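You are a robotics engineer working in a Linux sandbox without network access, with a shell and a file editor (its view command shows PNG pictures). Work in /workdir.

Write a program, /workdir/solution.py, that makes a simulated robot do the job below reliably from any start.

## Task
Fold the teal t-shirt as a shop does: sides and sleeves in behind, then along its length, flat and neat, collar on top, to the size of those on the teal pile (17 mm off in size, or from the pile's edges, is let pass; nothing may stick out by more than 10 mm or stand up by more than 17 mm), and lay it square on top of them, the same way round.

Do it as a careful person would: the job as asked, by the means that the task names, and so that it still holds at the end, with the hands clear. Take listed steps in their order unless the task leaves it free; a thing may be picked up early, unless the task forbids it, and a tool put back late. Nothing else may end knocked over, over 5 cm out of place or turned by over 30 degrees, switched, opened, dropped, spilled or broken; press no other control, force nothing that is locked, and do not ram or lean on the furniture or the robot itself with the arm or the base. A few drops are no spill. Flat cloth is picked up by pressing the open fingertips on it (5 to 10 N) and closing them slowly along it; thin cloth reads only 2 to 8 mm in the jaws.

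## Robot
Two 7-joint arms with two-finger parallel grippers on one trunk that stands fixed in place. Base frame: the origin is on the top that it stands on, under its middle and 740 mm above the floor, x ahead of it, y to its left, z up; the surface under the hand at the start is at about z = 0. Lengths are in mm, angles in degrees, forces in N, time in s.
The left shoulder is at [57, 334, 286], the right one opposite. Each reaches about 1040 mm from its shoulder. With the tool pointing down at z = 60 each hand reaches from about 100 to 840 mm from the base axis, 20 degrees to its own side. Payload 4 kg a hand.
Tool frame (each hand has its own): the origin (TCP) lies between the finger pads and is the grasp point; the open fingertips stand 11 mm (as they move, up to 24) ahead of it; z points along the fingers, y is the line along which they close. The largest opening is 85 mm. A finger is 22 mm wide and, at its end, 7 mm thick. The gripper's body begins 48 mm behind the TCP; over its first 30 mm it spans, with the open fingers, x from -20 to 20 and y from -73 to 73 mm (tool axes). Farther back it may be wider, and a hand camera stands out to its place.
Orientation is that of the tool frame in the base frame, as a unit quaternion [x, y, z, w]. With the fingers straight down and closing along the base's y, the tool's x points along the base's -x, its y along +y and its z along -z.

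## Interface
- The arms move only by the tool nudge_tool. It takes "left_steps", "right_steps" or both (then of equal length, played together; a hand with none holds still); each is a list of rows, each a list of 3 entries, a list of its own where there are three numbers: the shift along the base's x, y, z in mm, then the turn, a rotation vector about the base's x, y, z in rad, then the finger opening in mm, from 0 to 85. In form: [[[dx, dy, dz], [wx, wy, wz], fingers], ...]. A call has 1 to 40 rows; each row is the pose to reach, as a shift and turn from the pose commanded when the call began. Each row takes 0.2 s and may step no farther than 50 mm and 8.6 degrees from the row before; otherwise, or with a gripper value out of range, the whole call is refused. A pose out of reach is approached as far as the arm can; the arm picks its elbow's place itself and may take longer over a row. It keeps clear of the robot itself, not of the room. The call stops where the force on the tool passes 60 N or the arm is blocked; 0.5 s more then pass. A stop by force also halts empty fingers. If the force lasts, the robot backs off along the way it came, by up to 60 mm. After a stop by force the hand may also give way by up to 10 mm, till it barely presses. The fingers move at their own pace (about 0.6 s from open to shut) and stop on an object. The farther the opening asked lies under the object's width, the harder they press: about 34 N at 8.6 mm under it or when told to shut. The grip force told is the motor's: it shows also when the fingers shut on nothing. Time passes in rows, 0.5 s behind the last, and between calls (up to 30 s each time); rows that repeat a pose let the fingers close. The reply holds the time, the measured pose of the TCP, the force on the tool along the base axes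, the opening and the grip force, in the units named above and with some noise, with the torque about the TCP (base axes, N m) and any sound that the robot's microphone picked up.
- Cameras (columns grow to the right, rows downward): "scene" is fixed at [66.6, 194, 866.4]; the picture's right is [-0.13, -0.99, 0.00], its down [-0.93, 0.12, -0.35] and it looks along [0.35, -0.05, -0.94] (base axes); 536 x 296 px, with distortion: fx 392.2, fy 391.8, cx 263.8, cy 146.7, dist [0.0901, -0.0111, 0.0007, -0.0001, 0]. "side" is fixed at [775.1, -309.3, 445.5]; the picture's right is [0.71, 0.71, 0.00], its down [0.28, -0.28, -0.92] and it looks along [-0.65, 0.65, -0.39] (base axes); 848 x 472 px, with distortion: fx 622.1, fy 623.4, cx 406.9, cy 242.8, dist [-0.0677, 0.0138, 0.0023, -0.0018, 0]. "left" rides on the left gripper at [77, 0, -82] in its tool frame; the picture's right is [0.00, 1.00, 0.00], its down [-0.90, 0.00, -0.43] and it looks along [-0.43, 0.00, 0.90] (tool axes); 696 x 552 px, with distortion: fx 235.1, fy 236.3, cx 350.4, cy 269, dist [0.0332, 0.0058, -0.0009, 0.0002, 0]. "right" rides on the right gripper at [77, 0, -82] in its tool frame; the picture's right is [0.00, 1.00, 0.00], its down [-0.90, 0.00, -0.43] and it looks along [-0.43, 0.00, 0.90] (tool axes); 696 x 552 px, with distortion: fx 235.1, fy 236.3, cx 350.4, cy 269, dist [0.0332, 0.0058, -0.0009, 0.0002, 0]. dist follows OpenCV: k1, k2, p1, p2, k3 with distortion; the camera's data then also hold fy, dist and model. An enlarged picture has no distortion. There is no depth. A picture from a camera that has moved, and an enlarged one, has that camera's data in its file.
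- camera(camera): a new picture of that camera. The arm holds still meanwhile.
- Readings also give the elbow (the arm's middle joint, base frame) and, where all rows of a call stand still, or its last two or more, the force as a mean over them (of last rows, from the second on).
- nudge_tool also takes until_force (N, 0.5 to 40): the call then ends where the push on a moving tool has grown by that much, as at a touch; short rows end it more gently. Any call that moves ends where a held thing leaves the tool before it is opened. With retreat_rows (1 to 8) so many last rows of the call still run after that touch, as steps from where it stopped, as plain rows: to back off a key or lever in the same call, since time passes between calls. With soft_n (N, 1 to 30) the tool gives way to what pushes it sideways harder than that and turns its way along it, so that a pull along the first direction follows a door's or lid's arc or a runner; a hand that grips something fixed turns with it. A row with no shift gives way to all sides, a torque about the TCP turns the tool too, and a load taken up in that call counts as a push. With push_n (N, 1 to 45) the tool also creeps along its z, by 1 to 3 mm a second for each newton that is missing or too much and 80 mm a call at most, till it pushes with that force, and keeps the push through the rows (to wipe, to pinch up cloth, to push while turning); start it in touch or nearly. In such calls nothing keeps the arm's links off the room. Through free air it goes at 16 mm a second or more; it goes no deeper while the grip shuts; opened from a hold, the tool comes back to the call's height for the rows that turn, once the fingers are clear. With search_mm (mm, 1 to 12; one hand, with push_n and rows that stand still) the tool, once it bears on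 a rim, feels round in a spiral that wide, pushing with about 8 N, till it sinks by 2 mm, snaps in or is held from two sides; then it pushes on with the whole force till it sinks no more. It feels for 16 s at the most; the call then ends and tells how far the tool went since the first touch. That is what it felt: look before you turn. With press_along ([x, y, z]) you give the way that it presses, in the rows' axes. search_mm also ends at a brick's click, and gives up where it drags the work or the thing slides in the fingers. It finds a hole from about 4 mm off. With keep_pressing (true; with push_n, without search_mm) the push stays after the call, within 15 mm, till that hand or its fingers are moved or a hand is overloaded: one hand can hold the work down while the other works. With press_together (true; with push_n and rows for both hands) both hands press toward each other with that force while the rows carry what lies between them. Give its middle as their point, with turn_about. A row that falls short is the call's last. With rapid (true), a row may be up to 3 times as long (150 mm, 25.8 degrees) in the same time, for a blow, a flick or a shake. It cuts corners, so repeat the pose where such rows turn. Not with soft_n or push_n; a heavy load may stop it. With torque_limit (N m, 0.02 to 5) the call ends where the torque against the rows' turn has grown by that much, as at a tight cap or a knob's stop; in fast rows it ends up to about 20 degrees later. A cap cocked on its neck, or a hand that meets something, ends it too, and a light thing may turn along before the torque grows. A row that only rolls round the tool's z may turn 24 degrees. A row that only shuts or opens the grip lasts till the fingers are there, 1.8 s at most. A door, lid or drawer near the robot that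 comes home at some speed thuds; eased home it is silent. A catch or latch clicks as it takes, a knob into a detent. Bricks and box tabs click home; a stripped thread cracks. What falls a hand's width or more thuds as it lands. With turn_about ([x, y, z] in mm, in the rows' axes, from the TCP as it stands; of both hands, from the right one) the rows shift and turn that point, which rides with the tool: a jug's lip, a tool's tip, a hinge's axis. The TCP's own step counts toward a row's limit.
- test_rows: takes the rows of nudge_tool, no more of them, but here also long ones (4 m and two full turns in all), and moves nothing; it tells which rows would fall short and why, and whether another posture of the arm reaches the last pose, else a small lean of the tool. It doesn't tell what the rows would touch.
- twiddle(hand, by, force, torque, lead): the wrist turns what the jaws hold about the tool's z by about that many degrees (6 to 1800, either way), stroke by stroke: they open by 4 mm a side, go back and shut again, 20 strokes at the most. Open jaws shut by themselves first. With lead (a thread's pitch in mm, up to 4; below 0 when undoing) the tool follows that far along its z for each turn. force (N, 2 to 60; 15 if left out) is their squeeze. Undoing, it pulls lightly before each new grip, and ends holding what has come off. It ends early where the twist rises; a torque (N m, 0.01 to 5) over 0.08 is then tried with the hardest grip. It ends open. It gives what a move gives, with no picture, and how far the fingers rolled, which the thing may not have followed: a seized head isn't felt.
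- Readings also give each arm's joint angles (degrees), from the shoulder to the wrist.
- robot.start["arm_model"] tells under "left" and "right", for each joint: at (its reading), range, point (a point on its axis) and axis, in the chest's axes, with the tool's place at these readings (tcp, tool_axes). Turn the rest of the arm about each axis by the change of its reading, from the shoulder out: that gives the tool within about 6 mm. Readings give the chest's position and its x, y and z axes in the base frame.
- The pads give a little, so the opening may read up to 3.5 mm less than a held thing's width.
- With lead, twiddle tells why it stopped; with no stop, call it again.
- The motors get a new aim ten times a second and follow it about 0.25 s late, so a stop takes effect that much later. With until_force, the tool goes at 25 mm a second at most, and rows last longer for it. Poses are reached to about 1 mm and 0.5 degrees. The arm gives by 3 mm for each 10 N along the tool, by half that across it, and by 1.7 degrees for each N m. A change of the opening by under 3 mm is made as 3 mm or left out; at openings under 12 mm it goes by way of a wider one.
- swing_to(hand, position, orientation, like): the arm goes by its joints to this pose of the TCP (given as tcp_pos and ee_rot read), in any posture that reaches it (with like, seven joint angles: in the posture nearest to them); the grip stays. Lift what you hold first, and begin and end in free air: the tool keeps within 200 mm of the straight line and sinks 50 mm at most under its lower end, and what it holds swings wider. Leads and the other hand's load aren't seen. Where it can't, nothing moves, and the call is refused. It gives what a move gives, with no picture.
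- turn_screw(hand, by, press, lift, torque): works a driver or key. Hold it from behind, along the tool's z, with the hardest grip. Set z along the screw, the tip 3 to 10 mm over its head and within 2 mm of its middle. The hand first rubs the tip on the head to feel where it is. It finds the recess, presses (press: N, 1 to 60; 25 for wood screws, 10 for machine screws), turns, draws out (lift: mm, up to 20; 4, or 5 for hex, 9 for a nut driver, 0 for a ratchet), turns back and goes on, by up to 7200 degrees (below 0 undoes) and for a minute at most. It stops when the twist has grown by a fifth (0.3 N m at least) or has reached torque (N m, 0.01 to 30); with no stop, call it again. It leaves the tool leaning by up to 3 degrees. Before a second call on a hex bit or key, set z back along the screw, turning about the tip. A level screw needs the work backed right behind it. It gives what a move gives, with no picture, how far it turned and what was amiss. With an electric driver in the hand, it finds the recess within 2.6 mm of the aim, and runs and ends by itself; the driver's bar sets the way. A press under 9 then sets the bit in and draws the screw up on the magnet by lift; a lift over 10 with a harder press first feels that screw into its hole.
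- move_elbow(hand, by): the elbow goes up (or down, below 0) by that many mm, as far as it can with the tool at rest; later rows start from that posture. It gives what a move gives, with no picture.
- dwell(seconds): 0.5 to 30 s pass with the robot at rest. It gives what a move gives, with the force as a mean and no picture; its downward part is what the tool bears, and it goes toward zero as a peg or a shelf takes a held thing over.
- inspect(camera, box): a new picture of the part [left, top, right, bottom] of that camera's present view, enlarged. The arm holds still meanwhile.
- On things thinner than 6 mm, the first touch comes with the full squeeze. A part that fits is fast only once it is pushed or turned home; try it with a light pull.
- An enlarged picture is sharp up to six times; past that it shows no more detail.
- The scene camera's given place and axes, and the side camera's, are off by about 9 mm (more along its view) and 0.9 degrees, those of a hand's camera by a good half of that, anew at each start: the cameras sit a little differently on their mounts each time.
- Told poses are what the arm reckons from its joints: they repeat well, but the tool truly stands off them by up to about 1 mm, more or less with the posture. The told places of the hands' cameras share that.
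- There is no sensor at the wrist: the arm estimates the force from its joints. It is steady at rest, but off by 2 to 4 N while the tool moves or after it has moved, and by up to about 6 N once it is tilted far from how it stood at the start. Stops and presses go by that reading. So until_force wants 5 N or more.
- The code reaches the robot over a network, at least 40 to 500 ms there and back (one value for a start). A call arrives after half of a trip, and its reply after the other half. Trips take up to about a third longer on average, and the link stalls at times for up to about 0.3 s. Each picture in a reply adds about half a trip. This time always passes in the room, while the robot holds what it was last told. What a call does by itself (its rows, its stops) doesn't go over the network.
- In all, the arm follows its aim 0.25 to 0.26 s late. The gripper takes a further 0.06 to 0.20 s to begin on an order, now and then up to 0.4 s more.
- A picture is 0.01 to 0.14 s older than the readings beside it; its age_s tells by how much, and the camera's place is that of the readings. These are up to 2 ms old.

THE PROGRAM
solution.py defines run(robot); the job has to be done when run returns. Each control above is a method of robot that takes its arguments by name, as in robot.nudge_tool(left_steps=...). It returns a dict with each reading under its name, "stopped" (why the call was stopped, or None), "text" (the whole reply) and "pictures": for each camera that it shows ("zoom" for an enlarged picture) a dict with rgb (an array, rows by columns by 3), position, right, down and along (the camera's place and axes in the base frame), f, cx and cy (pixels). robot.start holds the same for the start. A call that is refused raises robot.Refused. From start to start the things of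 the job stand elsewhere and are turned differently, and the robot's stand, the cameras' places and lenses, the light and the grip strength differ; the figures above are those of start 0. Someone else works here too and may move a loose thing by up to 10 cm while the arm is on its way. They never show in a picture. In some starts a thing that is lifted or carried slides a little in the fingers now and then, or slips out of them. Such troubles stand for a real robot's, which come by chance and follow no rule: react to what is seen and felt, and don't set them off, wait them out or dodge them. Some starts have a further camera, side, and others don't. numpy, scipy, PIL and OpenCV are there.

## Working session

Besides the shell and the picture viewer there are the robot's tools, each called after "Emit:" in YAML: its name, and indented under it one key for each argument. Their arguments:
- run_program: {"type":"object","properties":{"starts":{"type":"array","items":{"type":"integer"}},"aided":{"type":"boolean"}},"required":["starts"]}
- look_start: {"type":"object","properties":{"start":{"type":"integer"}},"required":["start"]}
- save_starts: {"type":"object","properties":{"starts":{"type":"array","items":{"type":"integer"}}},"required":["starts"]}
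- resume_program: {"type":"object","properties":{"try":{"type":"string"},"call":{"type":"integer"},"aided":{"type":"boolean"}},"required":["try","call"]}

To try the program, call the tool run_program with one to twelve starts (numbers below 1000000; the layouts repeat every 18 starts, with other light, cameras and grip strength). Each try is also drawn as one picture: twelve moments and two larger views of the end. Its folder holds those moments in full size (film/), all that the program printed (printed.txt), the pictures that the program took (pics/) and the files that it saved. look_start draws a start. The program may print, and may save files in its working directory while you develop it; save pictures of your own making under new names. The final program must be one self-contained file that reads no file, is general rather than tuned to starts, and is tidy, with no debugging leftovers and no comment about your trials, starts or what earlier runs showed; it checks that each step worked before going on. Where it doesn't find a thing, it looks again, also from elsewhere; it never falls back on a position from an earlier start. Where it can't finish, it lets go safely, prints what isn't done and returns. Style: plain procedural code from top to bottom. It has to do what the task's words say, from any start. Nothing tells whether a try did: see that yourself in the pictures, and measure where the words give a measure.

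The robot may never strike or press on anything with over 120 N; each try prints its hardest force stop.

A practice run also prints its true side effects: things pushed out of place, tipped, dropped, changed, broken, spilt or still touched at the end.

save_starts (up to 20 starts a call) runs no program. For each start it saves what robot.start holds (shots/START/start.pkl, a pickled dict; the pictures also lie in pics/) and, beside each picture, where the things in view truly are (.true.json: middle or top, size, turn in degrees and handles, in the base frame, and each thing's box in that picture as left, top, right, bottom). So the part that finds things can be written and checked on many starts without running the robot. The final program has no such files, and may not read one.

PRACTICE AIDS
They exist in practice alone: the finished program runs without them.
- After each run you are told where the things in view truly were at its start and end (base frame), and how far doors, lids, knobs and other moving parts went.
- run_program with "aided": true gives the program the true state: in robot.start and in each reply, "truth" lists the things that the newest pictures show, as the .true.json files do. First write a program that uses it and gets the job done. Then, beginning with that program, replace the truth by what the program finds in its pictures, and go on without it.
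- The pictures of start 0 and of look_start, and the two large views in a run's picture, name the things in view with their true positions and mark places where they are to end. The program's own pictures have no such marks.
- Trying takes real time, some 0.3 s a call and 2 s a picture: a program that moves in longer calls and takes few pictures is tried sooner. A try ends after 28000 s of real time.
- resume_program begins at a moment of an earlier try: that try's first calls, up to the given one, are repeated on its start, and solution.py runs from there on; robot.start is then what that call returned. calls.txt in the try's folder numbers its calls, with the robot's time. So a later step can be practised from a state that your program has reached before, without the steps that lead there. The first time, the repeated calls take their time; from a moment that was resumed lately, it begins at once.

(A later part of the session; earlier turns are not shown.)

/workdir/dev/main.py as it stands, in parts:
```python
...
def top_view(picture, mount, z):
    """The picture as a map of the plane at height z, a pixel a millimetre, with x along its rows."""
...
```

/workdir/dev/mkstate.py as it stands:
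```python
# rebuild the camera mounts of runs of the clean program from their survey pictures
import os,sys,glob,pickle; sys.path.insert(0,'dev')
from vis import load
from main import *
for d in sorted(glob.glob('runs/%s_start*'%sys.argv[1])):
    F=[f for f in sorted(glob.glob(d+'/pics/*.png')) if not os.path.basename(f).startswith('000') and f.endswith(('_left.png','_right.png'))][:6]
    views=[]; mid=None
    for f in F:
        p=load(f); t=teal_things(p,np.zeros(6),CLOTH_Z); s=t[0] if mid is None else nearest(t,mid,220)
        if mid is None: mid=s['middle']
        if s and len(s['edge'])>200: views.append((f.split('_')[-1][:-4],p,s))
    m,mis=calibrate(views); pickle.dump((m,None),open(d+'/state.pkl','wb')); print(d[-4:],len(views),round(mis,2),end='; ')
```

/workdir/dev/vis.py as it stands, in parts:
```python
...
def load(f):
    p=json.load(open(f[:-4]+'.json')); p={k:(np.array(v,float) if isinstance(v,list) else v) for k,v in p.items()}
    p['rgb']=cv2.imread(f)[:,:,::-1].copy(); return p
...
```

Emit:
run_program:
  starts: [7206,7207,7208,7209,7210,7211,7212,7213,7214,7215,7216,7217]

```text
start 7206: the program ran to its end; ended at 322 s after 114 calls; force stops 0; side effects: none; picture: runs/039_start7206/film.png
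truly, at the start (base frame, mm): teal t-shirt middle [320.0, 54.0, 2.0], its own corners (two of the hem, then the upper outer ends) [[568.0, -87.0, 2.0], [532.0, 244.0, 2.0], [179.0, 293.0, 3.0], [235.0, -208.0, 2.0]], the middle of its top edge [118.0, 33.0, 2.0], 100% lying open; folded teal t-shirt middle [312.0, -365.0, 31.0], turned 117.0 degrees; folded teal t-shirt middle [300.0, -359.0, 10.0], turned 114.0 degrees
truly, at the end (base frame, mm): teal t-shirt middle [320.0, -358.0, 52.0], its own corners (two of the hem, then the upper outer ends) [[237.0, -416.0, 45.0], [224.0, -392.0, 49.0], [289.0, -424.0, 60.0], [272.0, -366.0, 51.0]], the middle of its top edge [227.0, -408.0, 56.0], 28% lying open; folded teal t-shirt middle [313.0, -365.0, 31.0], turned 117.0 degrees; folded teal t-shirt middle [300.0, -359.0, 10.0], turned 114.0 degrees
The shirt is folded and lies square on the pile.

start 7207: the program ran to its end; ended at 298 s after 105 calls; force stops 0; side effects: none; picture: runs/039_start7207/film.png
truly, at the start (base frame, mm): teal t-shirt middle [352.0, 103.0, 2.0], its own corners (two of the hem, then the upper outer ends) [[584.0, -63.0, 2.0], [583.0, 270.0, 2.0], [236.0, 354.0, 3.0], [238.0, -150.0, 3.0]], the middle of its top edge [149.0, 102.0, 2.0], 100% lying open; folded teal t-shirt middle [321.0, -362.0, 31.0], turned 61.0 degrees; folded teal t-shirt middle [318.0, -355.0, 10.0], turned 58.0 degrees
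truly, at the end (base frame, mm): teal t-shirt middle [326.0, -367.0, 53.0], its own corners (two of the hem, then the upper outer ends) [[238.0, -326.0, 52.0], [246.0, -301.0, 49.0], [247.0, -377.0, 58.0], [277.0, -346.0, 48.0]], the middle of its top edge [232.0, -314.0, 49.0], 27% lying open; folded teal t-shirt middle [321.0, -362.0, 31.0], turned 61.0 degrees; folded teal t-shirt middle [318.0, -355.0, 10.0], turned 58.0 degrees
The shirt is folded and lies square on the pile.

start 7208: the program ran to its end; ended at 314 s after 111 calls; force stops 0; side effects: none; picture: runs/039_start7208/film.png
truly, at the start (base frame, mm): teal t-shirt middle [342.0, 27.0, 2.0], its own corners (two of the hem, then the upper outer ends) [[579.0, -131.0, 2.0], [567.0, 201.0, 2.0], [218.0, 275.0, 3.0], [234.0, -226.0, 4.0]], the middle of its top edge [139.0, 19.0, 2.0], 100% lying open; folded teal t-shirt middle [312.0, -354.0, 31.0], turned 76.0 degrees; folded teal t-shirt middle [304.0, -342.0, 10.0], turned 74.0 degrees
truly, at the end (base frame, mm): teal t-shirt middle [320.0, -357.0, 53.0], its own corners (two of the hem, then the upper outer ends) [[220.0, -335.0, 49.0], [224.0, -323.0, 53.0], [269.0, -403.0, 58.0], [275.0, -345.0, 50.0]], the middle of its top edge [215.0, -327.0, 54.0], 27% lying open; folded teal t-shirt middle [312.0, -354.0, 31.0], turned 76.0 degrees; folded teal t-shirt middle [304.0, -342.0, 10.0], turned 74.0 degrees
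The shirt is folded and lies square on the pile.

start 7209: the program ran to its end; ended at 308 s after 111 calls; force stops 0; side effects: none; picture: runs/039_start7209/film.png
truly, at the start (base frame, mm): teal t-shirt middle [299.0, 94.0, 2.0], its own corners (two of the hem, then the upper outer ends) [[538.0, -62.0, 2.0], [522.0, 271.0, 2.0], [173.0, 340.0, 3.0], [196.0, -164.0, 3.0]], the middle of its top edge [96.0, 84.0, 2.0], 100% lying open; folded teal t-shirt middle [338.0, -391.0, 31.0], turned 95.0 degrees; folded teal t-shirt middle [325.0, -388.0, 10.0], turned 93.0 degrees
truly, at the end (base frame, mm): teal t-shirt middle [349.0, -394.0, 54.0], its own corners (two of the hem, then the upper outer ends) [[255.0, -426.0, 46.0], [247.0, -391.0, 53.0], [309.0, -450.0, 63.0], [306.0, -408.0, 47.0]], the middle of its top edge [240.0, -395.0, 57.0], 27% lying open; folded teal t-shirt middle [338.0, -391.0, 31.0], turned 95.0 degrees; folded teal t-shirt middle [325.0, -388.0, 10.0], turned 93.0 degrees
The shirt is folded and lies square on the pile.

start 7210: the program ran to its end; ended at 304 s after 111 calls; force stops 0; side effects: none; picture: runs/039_start7210/film.png
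truly, at the start (base frame, mm): teal t-shirt middle [301.0, 79.0, 2.0], its own corners (two of the hem, then the upper outer ends) [[515.0, -109.0, 2.0], [547.0, 223.0, 2.0], [211.0, 342.0, 3.0], [162.0, -161.0, 3.0]], the middle of its top edge [99.0, 99.0, 2.0], 100% lying open; folded teal t-shirt middle [317.0, -398.0, 31.0], turned 102.0 degrees; folded teal t-shirt middle [303.0, -398.0, 10.0], turned 99.0 degrees
truly, at the end (base frame, mm): teal t-shirt middle [329.0, -393.0, 52.0], its own corners (two of the hem, then the upper outer ends) [[228.0, -420.0, 51.0], [232.0, -393.0, 54.0], [296.0, -460.0, 56.0], [277.0, -371.0, 51.0]], the middle of its top edge [221.0, -415.0, 53.0], 27% lying open; folded teal t-shirt middle [317.0, -398.0, 31.0], turned 102.0 degrees; folded teal t-shirt middle [303.0, -398.0, 10.0], turned 99.0 degrees
The shirt is folded and lies square on the pile.

start 7211: the program ran to its end; ended at 330 s after 105 calls; force stops 0; side effects: none; picture: runs/039_start7211/film.png
truly, at the start (base frame, mm): teal t-shirt middle [370.0, 97.0, 2.0], its own corners (two of the hem, then the upper outer ends) [[611.0, -56.0, 2.0], [591.0, 276.0, 2.0], [241.0, 342.0, 3.0], [270.0, -162.0, 3.0]], the middle of its top edge [167.0, 85.0, 2.0], 100% lying open; folded teal t-shirt middle [342.0, -350.0, 31.0], turned 94.0 degrees; folded teal t-shirt middle [329.0, -344.0, 10.0], turned 91.0 degrees
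truly, at the end (base frame, mm): teal t-shirt middle [352.0, -350.0, 52.0], its own corners (two of the hem, then the upper outer ends) [[251.0, -367.0, 49.0], [251.0, -344.0, 53.0], [307.0, -404.0, 58.0], [296.0, -325.0, 53.0]], the middle of its top edge [245.0, -353.0, 56.0], 27% lying open; folded teal t-shirt middle [342.0, -350.0, 31.0], turned 94.0 degrees; folded teal t-shirt middle [329.0, -344.0, 10.0], turned 91.0 degrees
The shirt is folded and lies square on the pile.

start 7212: the program ran to its end; ended at 336 s after 105 calls; force stops 0; side effects: none; picture: runs/039_start7212/film.png
truly, at the start (base frame, mm): teal t-shirt middle [355.0, 99.0, 2.0], its own corners (two of the hem, then the upper outer ends) [[605.0, -38.0, 2.0], [565.0, 292.0, 2.0], [212.0, 336.0, 2.0], [272.0, -165.0, 3.0]], the middle of its top edge [154.0, 75.0, 2.0], 100% lying open; folded teal t-shirt middle [339.0, -390.0, 31.0], turned 92.0 degrees; folded teal t-shirt middle [328.0, -383.0, 10.0], turned 89.0 degrees
truly, at the end (base frame, mm): teal t-shirt middle [349.0, -390.0, 54.0], its own corners (two of the hem, then the upper outer ends) [[255.0, -402.0, 46.0], [249.0, -381.0, 49.0], [305.0, -450.0, 58.0], [301.0, -368.0, 53.0]], the middle of its top edge [240.0, -391.0, 52.0], 26% lying open; folded teal t-shirt middle [339.0, -390.0, 31.0], turned 92.0 degrees; folded teal t-shirt middle [328.0, -383.0, 10.0], turned 89.0 degrees
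The shirt is folded and lies square on the pile.

start 7213: the program ran to its end; ended at 297 s after 105 calls; force stops 0; side effects: none; picture: runs/039_start7213/film.png
truly, at the start (base frame, mm): teal t-shirt middle [361.0, 96.0, 2.0], its own corners (two of the hem, then the upper outer ends) [[607.0, -47.0, 2.0], [575.0, 284.0, 2.0], [223.0, 337.0, 3.0], [271.0, -166.0, 3.0]], the middle of its top edge [159.0, 77.0, 2.0], 100% lying open; folded teal t-shirt middle [328.0, -420.0, 31.0], turned 91.0 degrees; folded teal t-shirt middle [317.0, -412.0, 10.0], turned 89.0 degrees
truly, at the end (base frame, mm): teal t-shirt middle [335.0, -419.0, 53.0], its own corners (two of the hem, then the upper outer ends) [[234.0, -429.0, 49.0], [237.0, -408.0, 50.0], [277.0, -472.0, 58.0], [287.0, -395.0, 52.0]], the middle of its top edge [228.0, -422.0, 51.0], 27% lying open; folded teal t-shirt middle [328.0, -420.0, 31.0], turned 91.0 degrees; folded teal t-shirt middle [317.0, -412.0, 10.0], turned 89.0 degrees
The shirt is folded and lies square on the pile.

start 7214: the program ran to its end; ended at 320 s after 111 calls; force stops 0; side effects: none; picture: runs/039_start7214/film.png
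truly, at the start (base frame, mm): teal t-shirt middle [344.0, 73.0, 2.0], its own corners (two of the hem, then the upper outer ends) [[584.0, -81.0, 2.0], [566.0, 251.0, 2.0], [216.0, 318.0, 3.0], [243.0, -185.0, 3.0]], the middle of its top edge [141.0, 62.0, 2.0], 100% lying open; folded teal t-shirt middle [378.0, -401.0, 31.0], turned 122.0 degrees; folded teal t-shirt middle [366.0, -397.0, 10.0], turned 119.0 degrees
truly, at the end (base frame, mm): teal t-shirt middle [388.0, -397.0, 52.0], its own corners (two of the hem, then the upper outer ends) [[300.0, -450.0, 51.0], [285.0, -432.0, 52.0], [382.0, -476.0, 55.0], [321.0, -392.0, 52.0]], the middle of its top edge [302.0, -462.0, 58.0], 27% lying open; folded teal t-shirt middle [378.0, -401.0, 31.0], turned 122.0 degrees; folded teal t-shirt middle [366.0, -397.0, 10.0], turned 119.0 degrees
The shirt is folded and lies square on the pile.

start 7215: the program ran to its end; ended at 314 s after 105 calls; force stops 0; side effects: none; picture: runs/039_start7215/film.png
truly, at the start (base frame, mm): teal t-shirt middle [386.0, 96.0, 2.0], its own corners (two of the hem, then the upper outer ends) [[623.0, -63.0, 2.0], [612.0, 269.0, 2.0], [263.0, 344.0, 3.0], [279.0, -160.0, 3.0]], the middle of its top edge [183.0, 89.0, 2.0], 100% lying open; folded teal t-shirt middle [390.0, -340.0, 31.0], turned 104.0 degrees; folded teal t-shirt middle [377.0, -341.0, 10.0], turned 101.0 degrees
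truly, at the end (base frame, mm): teal t-shirt middle [401.0, -337.0, 52.0], its own corners (two of the hem, then the upper outer ends) [[300.0, -374.0, 50.0], [294.0, -346.0, 52.0], [379.0, -405.0, 56.0], [346.0, -309.0, 51.0]], the middle of its top edge [297.0, -364.0, 55.0], 27% lying open; folded teal t-shirt middle [390.0, -340.0, 31.0], turned 104.0 degrees; folded teal t-shirt middle [377.0, -341.0, 10.0], turned 101.0 degrees
The shirt is folded and lies square on the pile.

start 7216: the program ran to its end; ended at 309 s after 105 calls; force stops 0; side effects: none; picture: runs/039_start7216/film.png
truly, at the start (base frame, mm): teal t-shirt middle [381.0, 65.0, 2.0], its own corners (two of the hem, then the upper outer ends) [[619.0, -93.0, 2.0], [606.0, 240.0, 2.0], [256.0, 312.0, 3.0], [276.0, -192.0, 3.0]], the middle of its top edge [178.0, 57.0, 2.0], 100% lying open; folded teal t-shirt middle [337.0, -411.0, 31.0], turned 95.0 degrees; folded teal t-shirt middle [323.0, -407.0, 10.0], turned 92.0 degrees
truly, at the end (base frame, mm): teal t-shirt middle [347.0, -414.0, 52.0], its own corners (two of the hem, then the upper outer ends) [[247.0, -418.0, 50.0], [248.0, -407.0, 47.0], [306.0, -476.0, 55.0], [290.0, -397.0, 54.0]], the middle of its top edge [242.0, -426.0, 54.0], 27% lying open; folded teal t-shirt middle [337.0, -411.0, 31.0], turned 95.0 degrees; folded teal t-shirt middle [323.0, -407.0, 10.0], turned 92.0 degrees
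The shirt is folded and lies square on the pile.

start 7217: the program ran to its end; ended at 319 s after 111 calls; force stops 0; side effects: none; picture: runs/039_start7217/film.png
truly, at the start (base frame, mm): teal t-shirt middle [322.0, 71.0, 2.0], its own corners (two of the hem, then the upper outer ends) [[509.0, -144.0, 2.0], [586.0, 179.0, 2.0], [269.0, 343.0, 3.0], [152.0, -147.0, 3.0]], the middle of its top edge [125.0, 118.0, 2.0], 100% lying open; folded teal t-shirt middle [326.0, -382.0, 31.0], turned 65.0 degrees; folded teal t-shirt middle [322.0, -376.0, 10.0], turned 63.0 degrees
truly, at the end (base frame, mm): teal t-shirt middle [335.0, -387.0, 53.0], its own corners (two of the hem, then the upper outer ends) [[242.0, -355.0, 44.0], [248.0, -335.0, 52.0], [275.0, -421.0, 58.0], [292.0, -375.0, 46.0]], the middle of its top edge [238.0, -335.0, 53.0], 27% lying open; folded teal t-shirt middle [326.0, -382.0, 31.0], turned 65.0 degrees; folded teal t-shirt middle [322.0, -376.0, 10.0], turned 63.0 degrees
The shirt is folded and lies square on the pile.
```

```bash
cd /workdir && python3 dev/mkstate.py 039; echo; python3 dev/extent.py 039; python3 dev/final_view.py /tmp/f039.png 039
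```

```text
7206 6 0.0; 7207 6 0.0; 7208 6 0.0; 7209 6 0.0; 7210 6 0.0; 7211 6 0.0; 7212 6 0.0; 7213 6 0.0; 7214 6 0.01; 7215 6 0.0; 7216 6 0.0; 7217 6 0.0; 
  7206   116  -119  -104   104   -98   235   201   172   188   198     2     4
  7207   115  -123  -107    99   -92   239   191   169   178   191     2     4
  7208   111  -128  -110    94   -94   238   188   178   183   187     2     0
  7209   117  -126  -107    96   -96   243   193   182   187   192    -3     0
  7210   120  -119  -102   100   -97   239   197   174   187   196    -2     2
  7211   115  -116  -105    98  -103   231   201   179   191   196     1    -0
  7212   115  -118  -106    94   -90   232   184   175   181   183     0     1
  7213   116  -126  -106   100   -97   242   197   171   185   196     4     2
  7214   117  -121  -106    91  -102   239   193   170   183   189     0    -4
  7215   117  -122  -103    96  -101   239   197   175   187   195     3    -3
  7216   117  -121  -103    93  -106   237   199   179   188   190     1    -3
  7217   115  -122  -106    96   -91   237   186   178   182   186     0     2
        fold  tips  neck  left right     L     W    wF    wM    wS    cF    cS
   039   116  -122  -105    97   -97   238   194   175   185   192     1     0
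    sd   2.1   3.4   2.2   3.4   4.8   3.4   5.4   4.0   3.5   4.4   1.9   2.5
```

View /tmp/f039.png

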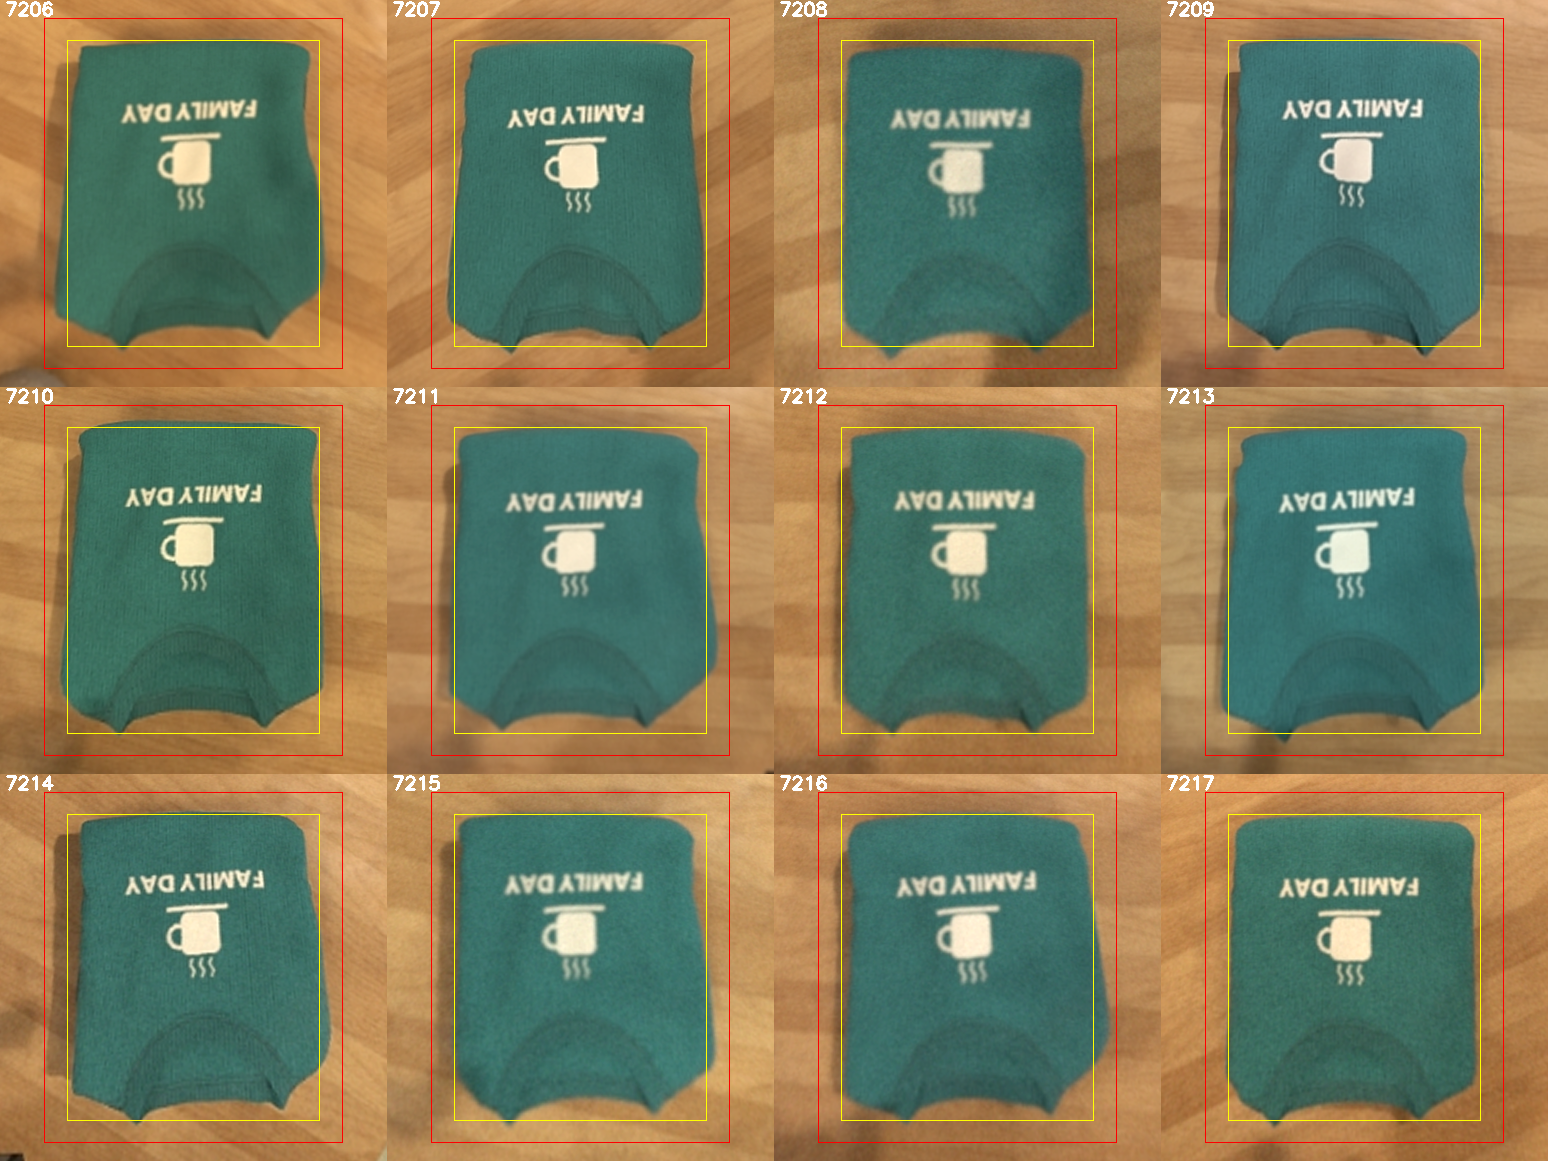

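Emit:
run_program:
  starts: [7218,7219,7220,7221,7222,7223,7236,7237,7238,7239,7240,7241]

```text
start 7218: the program ran to its end; ended at 302 s after 105 calls; force stops 0; side effects: none; picture: runs/040_start7218/film.png
truly, at the start (base frame, mm): teal t-shirt middle [371.0, 119.0, 2.0], its own corners (two of the hem, then the upper outer ends) [[597.0, -55.0, 2.0], [608.0, 278.0, 2.0], [264.0, 375.0, 3.0], [248.0, -129.0, 3.0]], the middle of its top edge [168.0, 126.0, 2.0], 100% lying open; folded teal t-shirt middle [419.0, -300.0, 31.0], turned 110.0 degrees; folded teal t-shirt middle [406.0, -299.0, 10.0], turned 107.0 degrees
truly, at the end (base frame, mm): teal t-shirt middle [428.0, -297.0, 53.0], its own corners (two of the hem, then the upper outer ends) [[337.0, -331.0, 54.0], [334.0, -316.0, 57.0], [398.0, -367.0, 57.0], [379.0, -299.0, 57.0]], the middle of its top edge [328.0, -334.0, 52.0], 27% lying open; folded teal t-shirt middle [419.0, -300.0, 31.0], turned 110.0 degrees; folded teal t-shirt middle [406.0, -299.0, 10.0], turned 107.0 degrees
The shirt is folded and lies square on the pile.

start 7219: the program ran to its end; ended at 320 s after 111 calls; force stops 0; side effects: none; picture: runs/040_start7219/film.png
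truly, at the start (base frame, mm): teal t-shirt middle [301.0, 131.0, 2.0], its own corners (two of the hem, then the upper outer ends) [[541.0, -24.0, 2.0], [524.0, 308.0, 2.0], [174.0, 377.0, 3.0], [199.0, -127.0, 3.0]], the middle of its top edge [98.0, 120.0, 2.0], 100% lying open; folded teal t-shirt middle [351.0, -311.0, 31.0], turned 80.0 degrees; folded teal t-shirt middle [343.0, -297.0, 10.0], turned 77.0 degrees
truly, at the end (base frame, mm): teal t-shirt middle [359.0, -317.0, 53.0], its own corners (two of the hem, then the upper outer ends) [[268.0, -311.0, 46.0], [266.0, -283.0, 52.0], [295.0, -358.0, 59.0], [309.0, -281.0, 51.0]], the middle of its top edge [253.0, -302.0, 55.0], 27% lying open; folded teal t-shirt middle [351.0, -311.0, 31.0], turned 80.0 degrees; folded teal t-shirt middle [343.0, -297.0, 10.0], turned 77.0 degrees
The shirt is folded and lies square on the pile.

start 7220: the program ran to its end; ended at 346 s after 111 calls; force stops 0; side effects: none; picture: runs/040_start7220/film.png
truly, at the start (base frame, mm): teal t-shirt middle [339.0, 79.0, 2.0], its own corners (two of the hem, then the upper outer ends) [[542.0, -121.0, 2.0], [593.0, 208.0, 2.0], [265.0, 346.0, 3.0], [187.0, -153.0, 3.0]], the middle of its top edge [138.0, 110.0, 2.0], 100% lying open; folded teal t-shirt middle [336.0, -401.0, 31.0], turned 86.0 degrees; folded teal t-shirt middle [326.0, -388.0, 10.0], turned 84.0 degrees
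truly, at the end (base frame, mm): teal t-shirt middle [344.0, -400.0, 53.0], its own corners (two of the hem, then the upper outer ends) [[241.0, -401.0, 49.0], [246.0, -380.0, 53.0], [289.0, -450.0, 56.0], [296.0, -386.0, 56.0]], the middle of its top edge [237.0, -382.0, 52.0], 27% lying open; folded teal t-shirt middle [336.0, -401.0, 31.0], turned 86.0 degrees; folded teal t-shirt middle [326.0, -388.0, 10.0], turned 84.0 degrees
The shirt is folded and lies square on the pile.

start 7221: the program ran to its end; ended at 330 s after 105 calls; force stops 0; side effects: none; picture: runs/040_start7221/film.png
truly, at the start (base frame, mm): teal t-shirt middle [387.0, 34.0, 2.0], its own corners (two of the hem, then the upper outer ends) [[614.0, -139.0, 2.0], [623.0, 194.0, 2.0], [279.0, 289.0, 3.0], [266.0, -215.0, 3.0]], the middle of its top edge [184.0, 39.0, 2.0], 100% lying open; folded teal t-shirt middle [342.0, -345.0, 31.0], turned 117.0 degrees; folded teal t-shirt middle [330.0, -340.0, 10.0], turned 115.0 degrees
truly, at the end (base frame, mm): teal t-shirt middle [348.0, -343.0, 53.0], its own corners (two of the hem, then the upper outer ends) [[269.0, -397.0, 45.0], [244.0, -368.0, 49.0], [338.0, -420.0, 58.0], [291.0, -352.0, 52.0]], the middle of its top edge [250.0, -393.0, 52.0], 27% lying open; folded teal t-shirt middle [342.0, -345.0, 31.0], turned 117.0 degrees; folded teal t-shirt middle [330.0, -340.0, 10.0], turned 115.0 degrees
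The shirt is folded and lies square on the pile.

start 7222: the program ran to its end; ended at 320 s after 111 calls; force stops 0; side effects: none; picture: runs/040_start7222/film.png
truly, at the start (base frame, mm): teal t-shirt middle [322.0, 59.0, 2.0], its own corners (two of the hem, then the upper outer ends) [[537.0, -128.0, 2.0], [568.0, 203.0, 2.0], [232.0, 321.0, 3.0], [184.0, -181.0, 3.0]], the middle of its top edge [120.0, 79.0, 2.0], 100% lying open; folded teal t-shirt middle [312.0, -357.0, 31.0], turned 65.0 degrees; folded teal t-shirt middle [308.0, -351.0, 10.0], turned 62.0 degrees
truly, at the end (base frame, mm): teal t-shirt middle [322.0, -364.0, 53.0], its own corners (two of the hem, then the upper outer ends) [[229.0, -330.0, 55.0], [239.0, -302.0, 53.0], [254.0, -400.0, 56.0], [293.0, -316.0, 53.0]], the middle of its top edge [224.0, -319.0, 54.0], 27% lying open; folded teal t-shirt middle [312.0, -357.0, 31.0], turned 65.0 degrees; folded teal t-shirt middle [308.0, -351.0, 10.0], turned 62.0 degrees
The shirt is folded and lies square on the pile.

start 7223: the program ran to its end; ended at 318 s after 111 calls; force stops 0; side effects: none; picture: runs/040_start7223/film.png
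truly, at the start (base frame, mm): teal t-shirt middle [324.0, 143.0, 2.0], its own corners (two of the hem, then the upper outer ends) [[560.0, -17.0, 2.0], [550.0, 316.0, 2.0], [202.0, 391.0, 3.0], [219.0, -113.0, 2.0]], the middle of its top edge [121.0, 136.0, 2.0], 100% lying open; folded teal t-shirt middle [417.0, -292.0, 31.0], turned 85.0 degrees; folded teal t-shirt middle [408.0, -279.0, 10.0], turned 82.0 degrees
truly, at the end (base frame, mm): teal t-shirt middle [423.0, -293.0, 52.0], its own corners (two of the hem, then the upper outer ends) [[341.0, -295.0, 49.0], [326.0, -270.0, 50.0], [368.0, -343.0, 58.0], [373.0, -287.0, 48.0]], the middle of its top edge [317.0, -279.0, 48.0], 27% lying open; folded teal t-shirt middle [417.0, -292.0, 31.0], turned 85.0 degrees; folded teal t-shirt middle [408.0, -279.0, 10.0], turned 82.0 degrees
The shirt is folded and lies square on the pile.

start 7236: the program ran to its end; ended at 304 s after 105 calls; force stops 0; side effects: none; picture: runs/040_start7236/film.png
truly, at the start (base frame, mm): teal t-shirt middle [371.0, 119.0, 2.0], its own corners (two of the hem, then the upper outer ends) [[597.0, -55.0, 2.0], [608.0, 278.0, 2.0], [264.0, 375.0, 3.0], [248.0, -129.0, 3.0]], the middle of its top edge [168.0, 126.0, 2.0], 100% lying open; folded teal t-shirt middle [419.0, -300.0, 31.0], turned 110.0 degrees; folded teal t-shirt middle [406.0, -299.0, 10.0], turned 107.0 degrees
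truly, at the end (base frame, mm): teal t-shirt middle [430.0, -299.0, 53.0], its own corners (two of the hem, then the upper outer ends) [[337.0, -338.0, 54.0], [324.0, -311.0, 55.0], [419.0, -375.0, 54.0], [377.0, -303.0, 48.0]], the middle of its top edge [328.0, -340.0, 56.0], 27% lying open; folded teal t-shirt middle [419.0, -300.0, 31.0], turned 110.0 degrees; folded teal t-shirt middle [406.0, -299.0, 10.0], turned 107.0 degrees
The shirt is folded and lies square on the pile.

start 7237: the program ran to its end; ended at 305 s after 111 calls; force stops 0; side effects: none; picture: runs/040_start7237/film.png
truly, at the start (base frame, mm): teal t-shirt middle [301.0, 131.0, 2.0], its own corners (two of the hem, then the upper outer ends) [[541.0, -24.0, 2.0], [524.0, 308.0, 2.0], [174.0, 377.0, 3.0], [199.0, -127.0, 3.0]], the middle of its top edge [98.0, 120.0, 2.0], 100% lying open; folded teal t-shirt middle [351.0, -311.0, 31.0], turned 80.0 degrees
truly, at the end (base frame, mm): teal t-shirt middle [361.0, -314.0, 53.0], its own corners (two of the hem, then the upper outer ends) [[264.0, -309.0, 44.0], [265.0, -283.0, 53.0], [306.0, -359.0, 60.0], [323.0, -296.0, 59.0]], the middle of its top edge [257.0, -292.0, 54.0], 27% lying open; folded teal t-shirt middle [351.0, -311.0, 31.0], turned 80.0 degrees; folded teal t-shirt middle [343.0, -297.0, 10.0], turned 77.0 degrees
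The shirt is folded and lies square on the pile.

start 7238: the program ran to its end; ended at 311 s after 111 calls; force stops 0; side effects: none; picture: runs/040_start7238/film.png
truly, at the start (base frame, mm): teal t-shirt middle [339.0, 79.0, 2.0], its own corners (two of the hem, then the upper outer ends) [[542.0, -121.0, 2.0], [593.0, 208.0, 2.0], [265.0, 346.0, 3.0], [187.0, -153.0, 3.0]], the middle of its top edge [139.0, 110.0, 2.0], 100% lying open; folded teal t-shirt middle [335.0, -401.0, 31.0], turned 86.0 degrees; folded teal t-shirt middle [326.0, -388.0, 10.0], turned 83.0 degrees
truly, at the end (base frame, mm): teal t-shirt middle [343.0, -402.0, 52.0], its own corners (two of the hem, then the upper outer ends) [[248.0, -405.0, 47.0], [238.0, -363.0, 52.0], [287.0, -450.0, 57.0], [290.0, -382.0, 51.0]], the middle of its top edge [237.0, -391.0, 56.0], 28% lying open; folded teal t-shirt middle [335.0, -401.0, 31.0], turned 86.0 degrees; folded teal t-shirt middle [326.0, -388.0, 10.0], turned 83.0 degrees
Not done as asked: the shirt lies on the pile, but its width is +26 mm off the pile's

start 7239: the program ran to its end; ended at 308 s after 107 calls; force stops 0; side effects: none; picture: runs/040_start7239/film.png
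truly, at the start (base frame, mm): teal t-shirt middle [387.0, 34.0, 2.0], its own corners (two of the hem, then the upper outer ends) [[614.0, -139.0, 2.0], [623.0, 194.0, 2.0], [279.0, 289.0, 3.0], [266.0, -215.0, 3.0]], the middle of its top edge [184.0, 39.0, 2.0], 100% lying open; folded teal t-shirt middle [342.0, -345.0, 31.0], turned 117.0 degrees; folded teal t-shirt middle [330.0, -340.0, 10.0], turned 115.0 degrees
truly, at the end (base frame, mm): teal t-shirt middle [363.0, -346.0, 54.0], its own corners (two of the hem, then the upper outer ends) [[272.0, -403.0, 46.0], [293.0, -383.0, 52.0], [360.0, -427.0, 58.0], [292.0, -329.0, 51.0]], the middle of its top edge [270.0, -405.0, 48.0], 25% lying open; folded teal t-shirt middle [342.0, -345.0, 31.0], turned 117.0 degrees; folded teal t-shirt middle [330.0, -340.0, 10.0], turned 115.0 degrees
The shirt is folded and lies square on the pile.

start 7240: the program ran to its end; ended at 328 s after 111 calls; force stops 0; side effects: none; picture: runs/040_start7240/film.png
truly, at the start (base frame, mm): teal t-shirt middle [322.0, 59.0, 2.0], its own corners (two of the hem, then the upper outer ends) [[537.0, -128.0, 2.0], [568.0, 203.0, 2.0], [232.0, 321.0, 3.0], [184.0, -181.0, 3.0]], the middle of its top edge [120.0, 79.0, 2.0], 100% lying open; folded teal t-shirt middle [312.0, -357.0, 31.0], turned 65.0 degrees; folded teal t-shirt middle [308.0, -351.0, 10.0], turned 62.0 degrees
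truly, at the end (base frame, mm): teal t-shirt middle [321.0, -361.0, 53.0], its own corners (two of the hem, then the upper outer ends) [[201.0, -343.0, 51.0], [238.0, -296.0, 51.0], [253.0, -391.0, 56.0], [315.0, -296.0, 52.0]], the middle of its top edge [224.0, -315.0, 54.0], 27% lying open; folded teal t-shirt middle [312.0, -357.0, 31.0], turned 65.0 degrees; folded teal t-shirt middle [308.0, -351.0, 10.0], turned 62.0 degrees
The shirt is folded and lies square on the pile.

start 7241: the program ran to its end; ended at 326 s after 111 calls; force stops 0; side effects: none; picture: runs/040_start7241/film.png
truly, at the start (base frame, mm): teal t-shirt middle [324.0, 143.0, 2.0], its own corners (two of the hem, then the upper outer ends) [[560.0, -17.0, 2.0], [550.0, 316.0, 2.0], [202.0, 391.0, 3.0], [219.0, -113.0, 2.0]], the middle of its top edge [121.0, 136.0, 2.0], 100% lying open; folded teal t-shirt middle [417.0, -292.0, 31.0], turned 85.0 degrees; folded teal t-shirt middle [408.0, -279.0, 10.0], turned 82.0 degrees
truly, at the end (base frame, mm): teal t-shirt middle [427.0, -291.0, 53.0], its own corners (two of the hem, then the upper outer ends) [[331.0, -293.0, 45.0], [323.0, -262.0, 57.0], [373.0, -338.0, 57.0], [378.0, -271.0, 57.0]], the middle of its top edge [321.0, -273.0, 59.0], 27% lying open; folded teal t-shirt middle [417.0, -292.0, 31.0], turned 85.0 degrees; folded teal t-shirt middle [408.0, -279.0, 10.0], turned 82.0 degrees
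The shirt is folded and lies square on the pile.
```

```bash
cd /workdir && python3 dev/mkstate.py 040; echo; python3 dev/extent.py 040; python3 dev/final_view.py /tmp/f040.png 040; python3 dev/stripw.py 040;  sed -n 75,96p runs/040_start7239/calls.txt | tr '\n' ';'
```

```text
7218 6 0.0; 7219 6 0.0; 7220 6 0.0; 7221 6 0.0; 7222 6 0.0; 7223 6 0.0; 7236 6 0.0; 7237 6 0.0; 7238 6 0.0; 7239 6 0.0; 7240 6 0.0; 7241 6 0.0; 
  7218   116  -118  -104    96   -96   234   192   174   184   192    -2    -0
  7219   116  -123  -106    95  -103   240   197   177   190   196    -2    -4
  7220   116  -119  -104   103   -91   235   194   174   185   192     1     7
  7221   112  -128  -112    90   -98   239   188   171   180   188     1    -4
  7222   119  -115  -102    94  -100   234   194   175   184   191    -0    -2
  7223   110  -123  -104    99   -90   233   188   171   179   187    -1     4
  7236   117  -123  -107    88  -103   240   191   174   184   190    -1    -8
  7237   116  -119  -104    99   -95   234   194   174   186   193    -2     2
  7238   116  -122  -107   106  -106   238   212   177   191   209     0     0
  7239   126  -108   -93    84  -103   234   188   167   179   186    -4   -10
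  7240   115  -120  -105   100   -96   234   196   167   179   195    -3     2
  7241   115  -121  -109   102   -94   236   197   177   187   196     0     4
        fold  tips  neck  left right     L     W    wF    wM    wS    cF    cS
   040   116  -120  -105    96   -98   236   194   173   184   193    -1    -1
    sd   3.7   4.8   4.4   6.3   5.0   2.4   6.2   3.3   4.0   5.8   1.4   4.8
7218    89    91    87    92    89   168   168   171   173   182   192   192    -0
7219    89    93    88    96    87   171   170   172   174   183   197   196    -4
7220    89    93    87    95    88   170   171   172   174   183   194   192     7
7221    89    92    84    94    86   170   168   170   171   180   188   188    -4
7222    90    92    86    94    92   172   170   172   175   185   194   191    -2
7223    88    91    85    93    85   170   169   171   173   179   188   187     4
7236    91    87    88    89    89   178   176   171   171   177   191   190    -8
7237    90    91    85    92    90   171   171   172   174   182   194   193     2
7238    88    97    83    98    87   170   171   172   174   184   212   209     0
7239    88    74    86    79    84   147   147   152   157   164   188   186   -10
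7240    89    87    84    87    90   176   172   167   170   177   196   195     2
7241    91    93    85    97    86   169   171   174   174   183   197   196     4
        r1    r2    l2    r3    l3    wH  w110    wF  w290    wS     W    fS    cS
mean    89    90    86    92    88   169   169   170   172   180   194   193    -1
  sd   0.9   5.5   1.5   4.9   2.1   7.2   6.8   5.4   4.5   5.5   6.2   5.8   4.8
corW -0.17  0.53 -0.38  0.51  0.11  0.22  0.32  0.38  0.40  0.47  1.00  0.99  0.25
75 205.3 s camera;76 210.6 s nudge_tool;77 210.9 s camera;78 211.7 s camera;79 214.3 s nudge_tool;80 216.5 s nudge_tool;81 224.1 s nudge_tool;82 224.3 s test_rows;83 226.9 s nudge_tool;84 230.2 s nudge_tool;85 230.4 s camera;86 232.4 s test_rows;87 233.5 s nudge_tool;88 234.6 s nudge_tool;89 237.0 s nudge_tool;90 238.5 s nudge_tool;91 240.1 s nudge_tool;92 243.3 s nudge_tool;93 246.0 s nudge_tool;94 252.4 s nudge_tool;95 258.5 s nudge_tool;96 264.1 s nudge_tool;
```

View /tmp/f040.png

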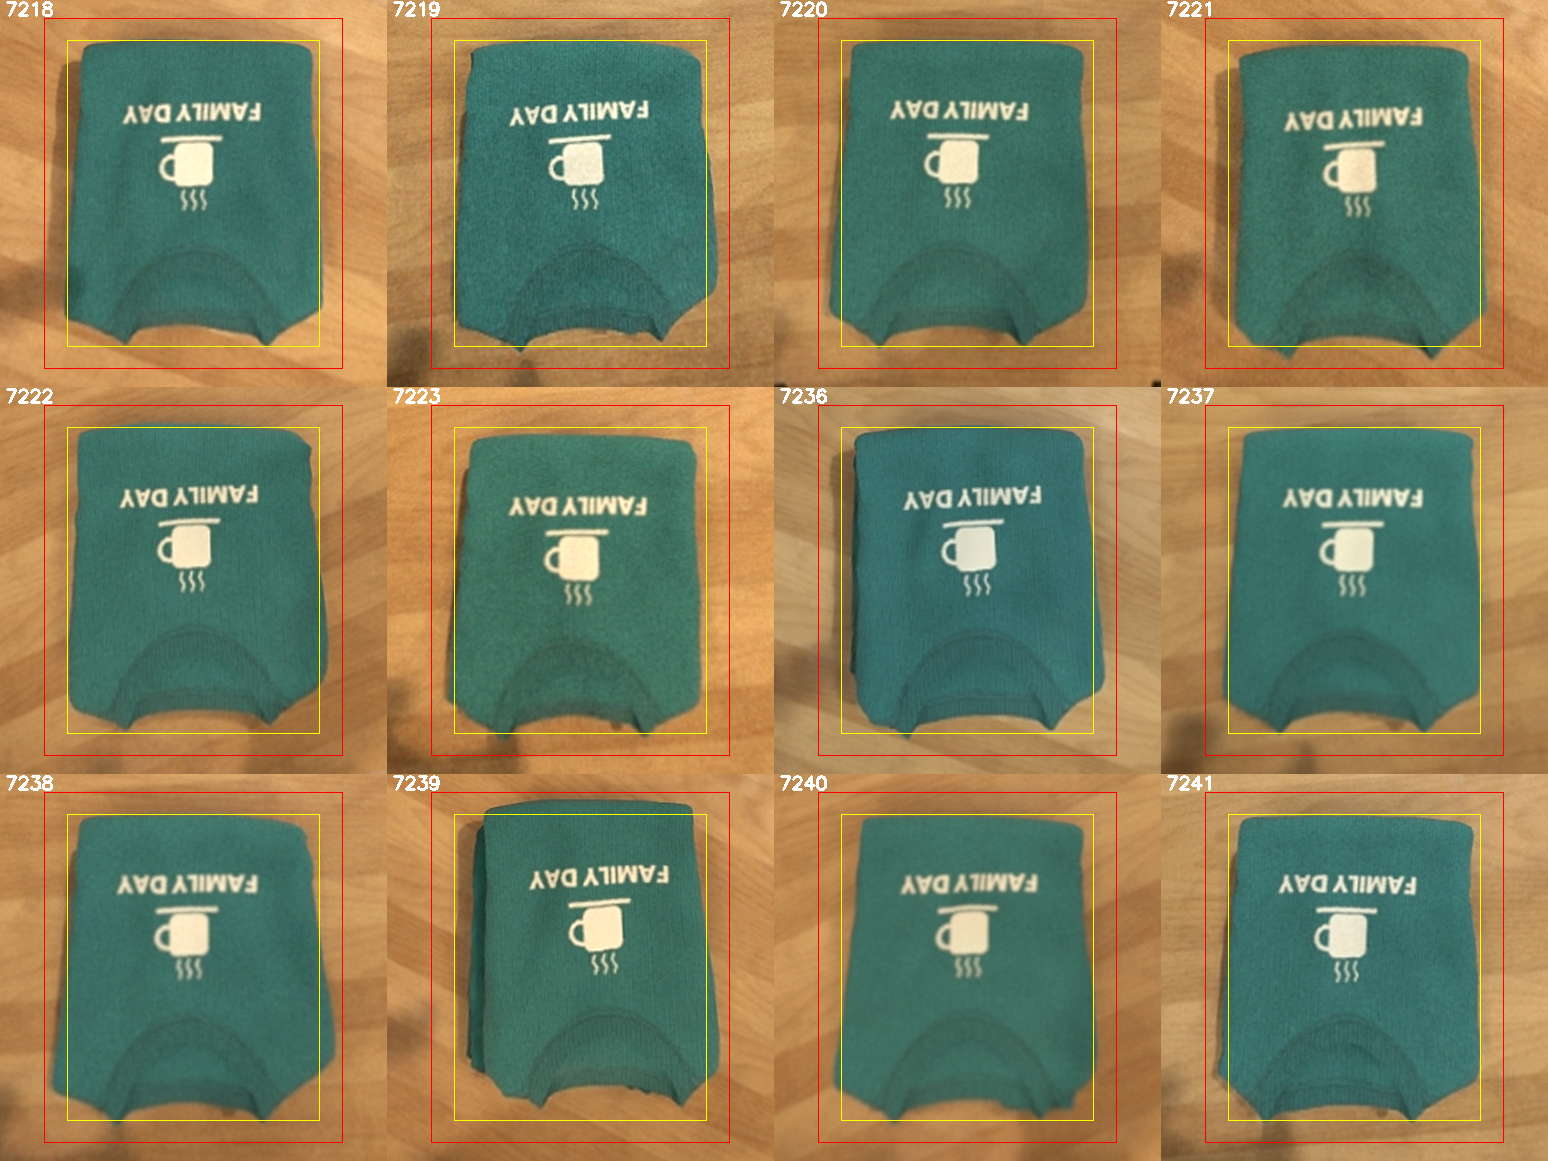

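```bash
cd /workdir && python3 - <<'E'
import cv2,numpy as np,glob,sys,pickle
sys.path.insert(0,'dev')
from vis import load
from main import *
rows=[]
for s in ('7239','7238'):
    d='runs/040_start'+s; L=sorted(glob.glob(d+'/pics/*_left.png')); m=pickle.load(open(d+'/state.pkl','rb'))[0]['left']
    ims=[]
    for f in (L[-7],L[-6],L[-4],L[-3]):
        t=top_view(load(f),m,6)[80:620,680-170:680+330][::-1,::-1,::-1]
        t=np.clip((t-np.percentile(t,2))*1.9,0,255).astype(np.uint8); ims.append(t[:,:440])
    rows.append(np.hstack(ims))
cv2.imwrite('/tmp/s.png',np.vstack(rows))
ims=[]
for s in ('7239','7238','7240','7221'):
    d='runs/040_start'+s; L=sorted(glob.glob(d+'/pics/*_left.png'))
    ims.append(np.clip(cv2.imread(L[-1])[40:460,:520]*1.4,0,255).astype(np.uint8))
cv2.imwrite('/tmp/s2.png',np.vstack([np.hstack(ims[:2]),np.hstack(ims[2:])]))
E
sed -n 18,56p runs/040_start7239/calls.txt | tr '\n' ';'; echo; sed -n 18,56p runs/040_start7221/calls.txt | tr '\n' ';'
```

```text
18 41.4 s camera;19 45.5 s nudge_tool;20 45.7 s camera;21 46.5 s camera;22 48.2 s nudge_tool;23 49.6 s nudge_tool;24 56.7 s nudge_tool;25 57.7 s nudge_tool;26 62.2 s nudge_tool;27 64.0 s nudge_tool;28 65.3 s nudge_tool;29 68.7 s nudge_tool;30 69.0 s camera;31 73.6 s nudge_tool;32 78.5 s nudge_tool;33 83.5 s nudge_tool;34 89.3 s nudge_tool;35 90.4 s nudge_tool;36 93.7 s nudge_tool;37 93.9 s camera;38 98.8 s nudge_tool;39 99.0 s camera;40 100.1 s camera;41 102.1 s nudge_tool;42 103.5 s nudge_tool;43 106.5 s nudge_tool;44 107.4 s nudge_tool;45 112.7 s nudge_tool;46 114.7 s nudge_tool;47 116.8 s nudge_tool;48 119.9 s nudge_tool;49 120.2 s camera;50 123.8 s nudge_tool;51 128.8 s nudge_tool;52 133.8 s nudge_tool;53 138.9 s nudge_tool;54 140.0 s nudge_tool;55 142.4 s nudge_tool;56 147.4 s nudge_tool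;
18 45.7 s camera;19 50.6 s nudge_tool;20 51.0 s camera;21 52.0 s camera;22 53.9 s nudge_tool;23 55.1 s nudge_tool;24 62.2 s nudge_tool;25 63.4 s nudge_tool;26 68.0 s nudge_tool;27 70.7 s nudge_tool;28 72.3 s nudge_tool;29 75.2 s nudge_tool;30 75.6 s camera;31 79.8 s nudge_tool;32 84.9 s nudge_tool;33 90.0 s nudge_tool;34 95.1 s nudge_tool;35 96.3 s nudge_tool;36 99.7 s nudge_tool;37 100.0 s camera;38 105.4 s nudge_tool;39 105.7 s camera;40 107.2 s camera;41 109.1 s nudge_tool;42 110.6 s nudge_tool;43 117.5 s nudge_tool;44 118.5 s nudge_tool;45 123.2 s nudge_tool;46 125.2 s nudge_tool;47 127.5 s nudge_tool;48 131.3 s nudge_tool;49 131.7 s camera;50 136.0 s nudge_tool;51 141.9 s nudge_tool;52 147.1 s nudge_tool;53 152.4 s nudge_tool;54 153.7 s nudge_tool;55 156.2 s nudge_tool;56 161.4 s nudge_tool;
```

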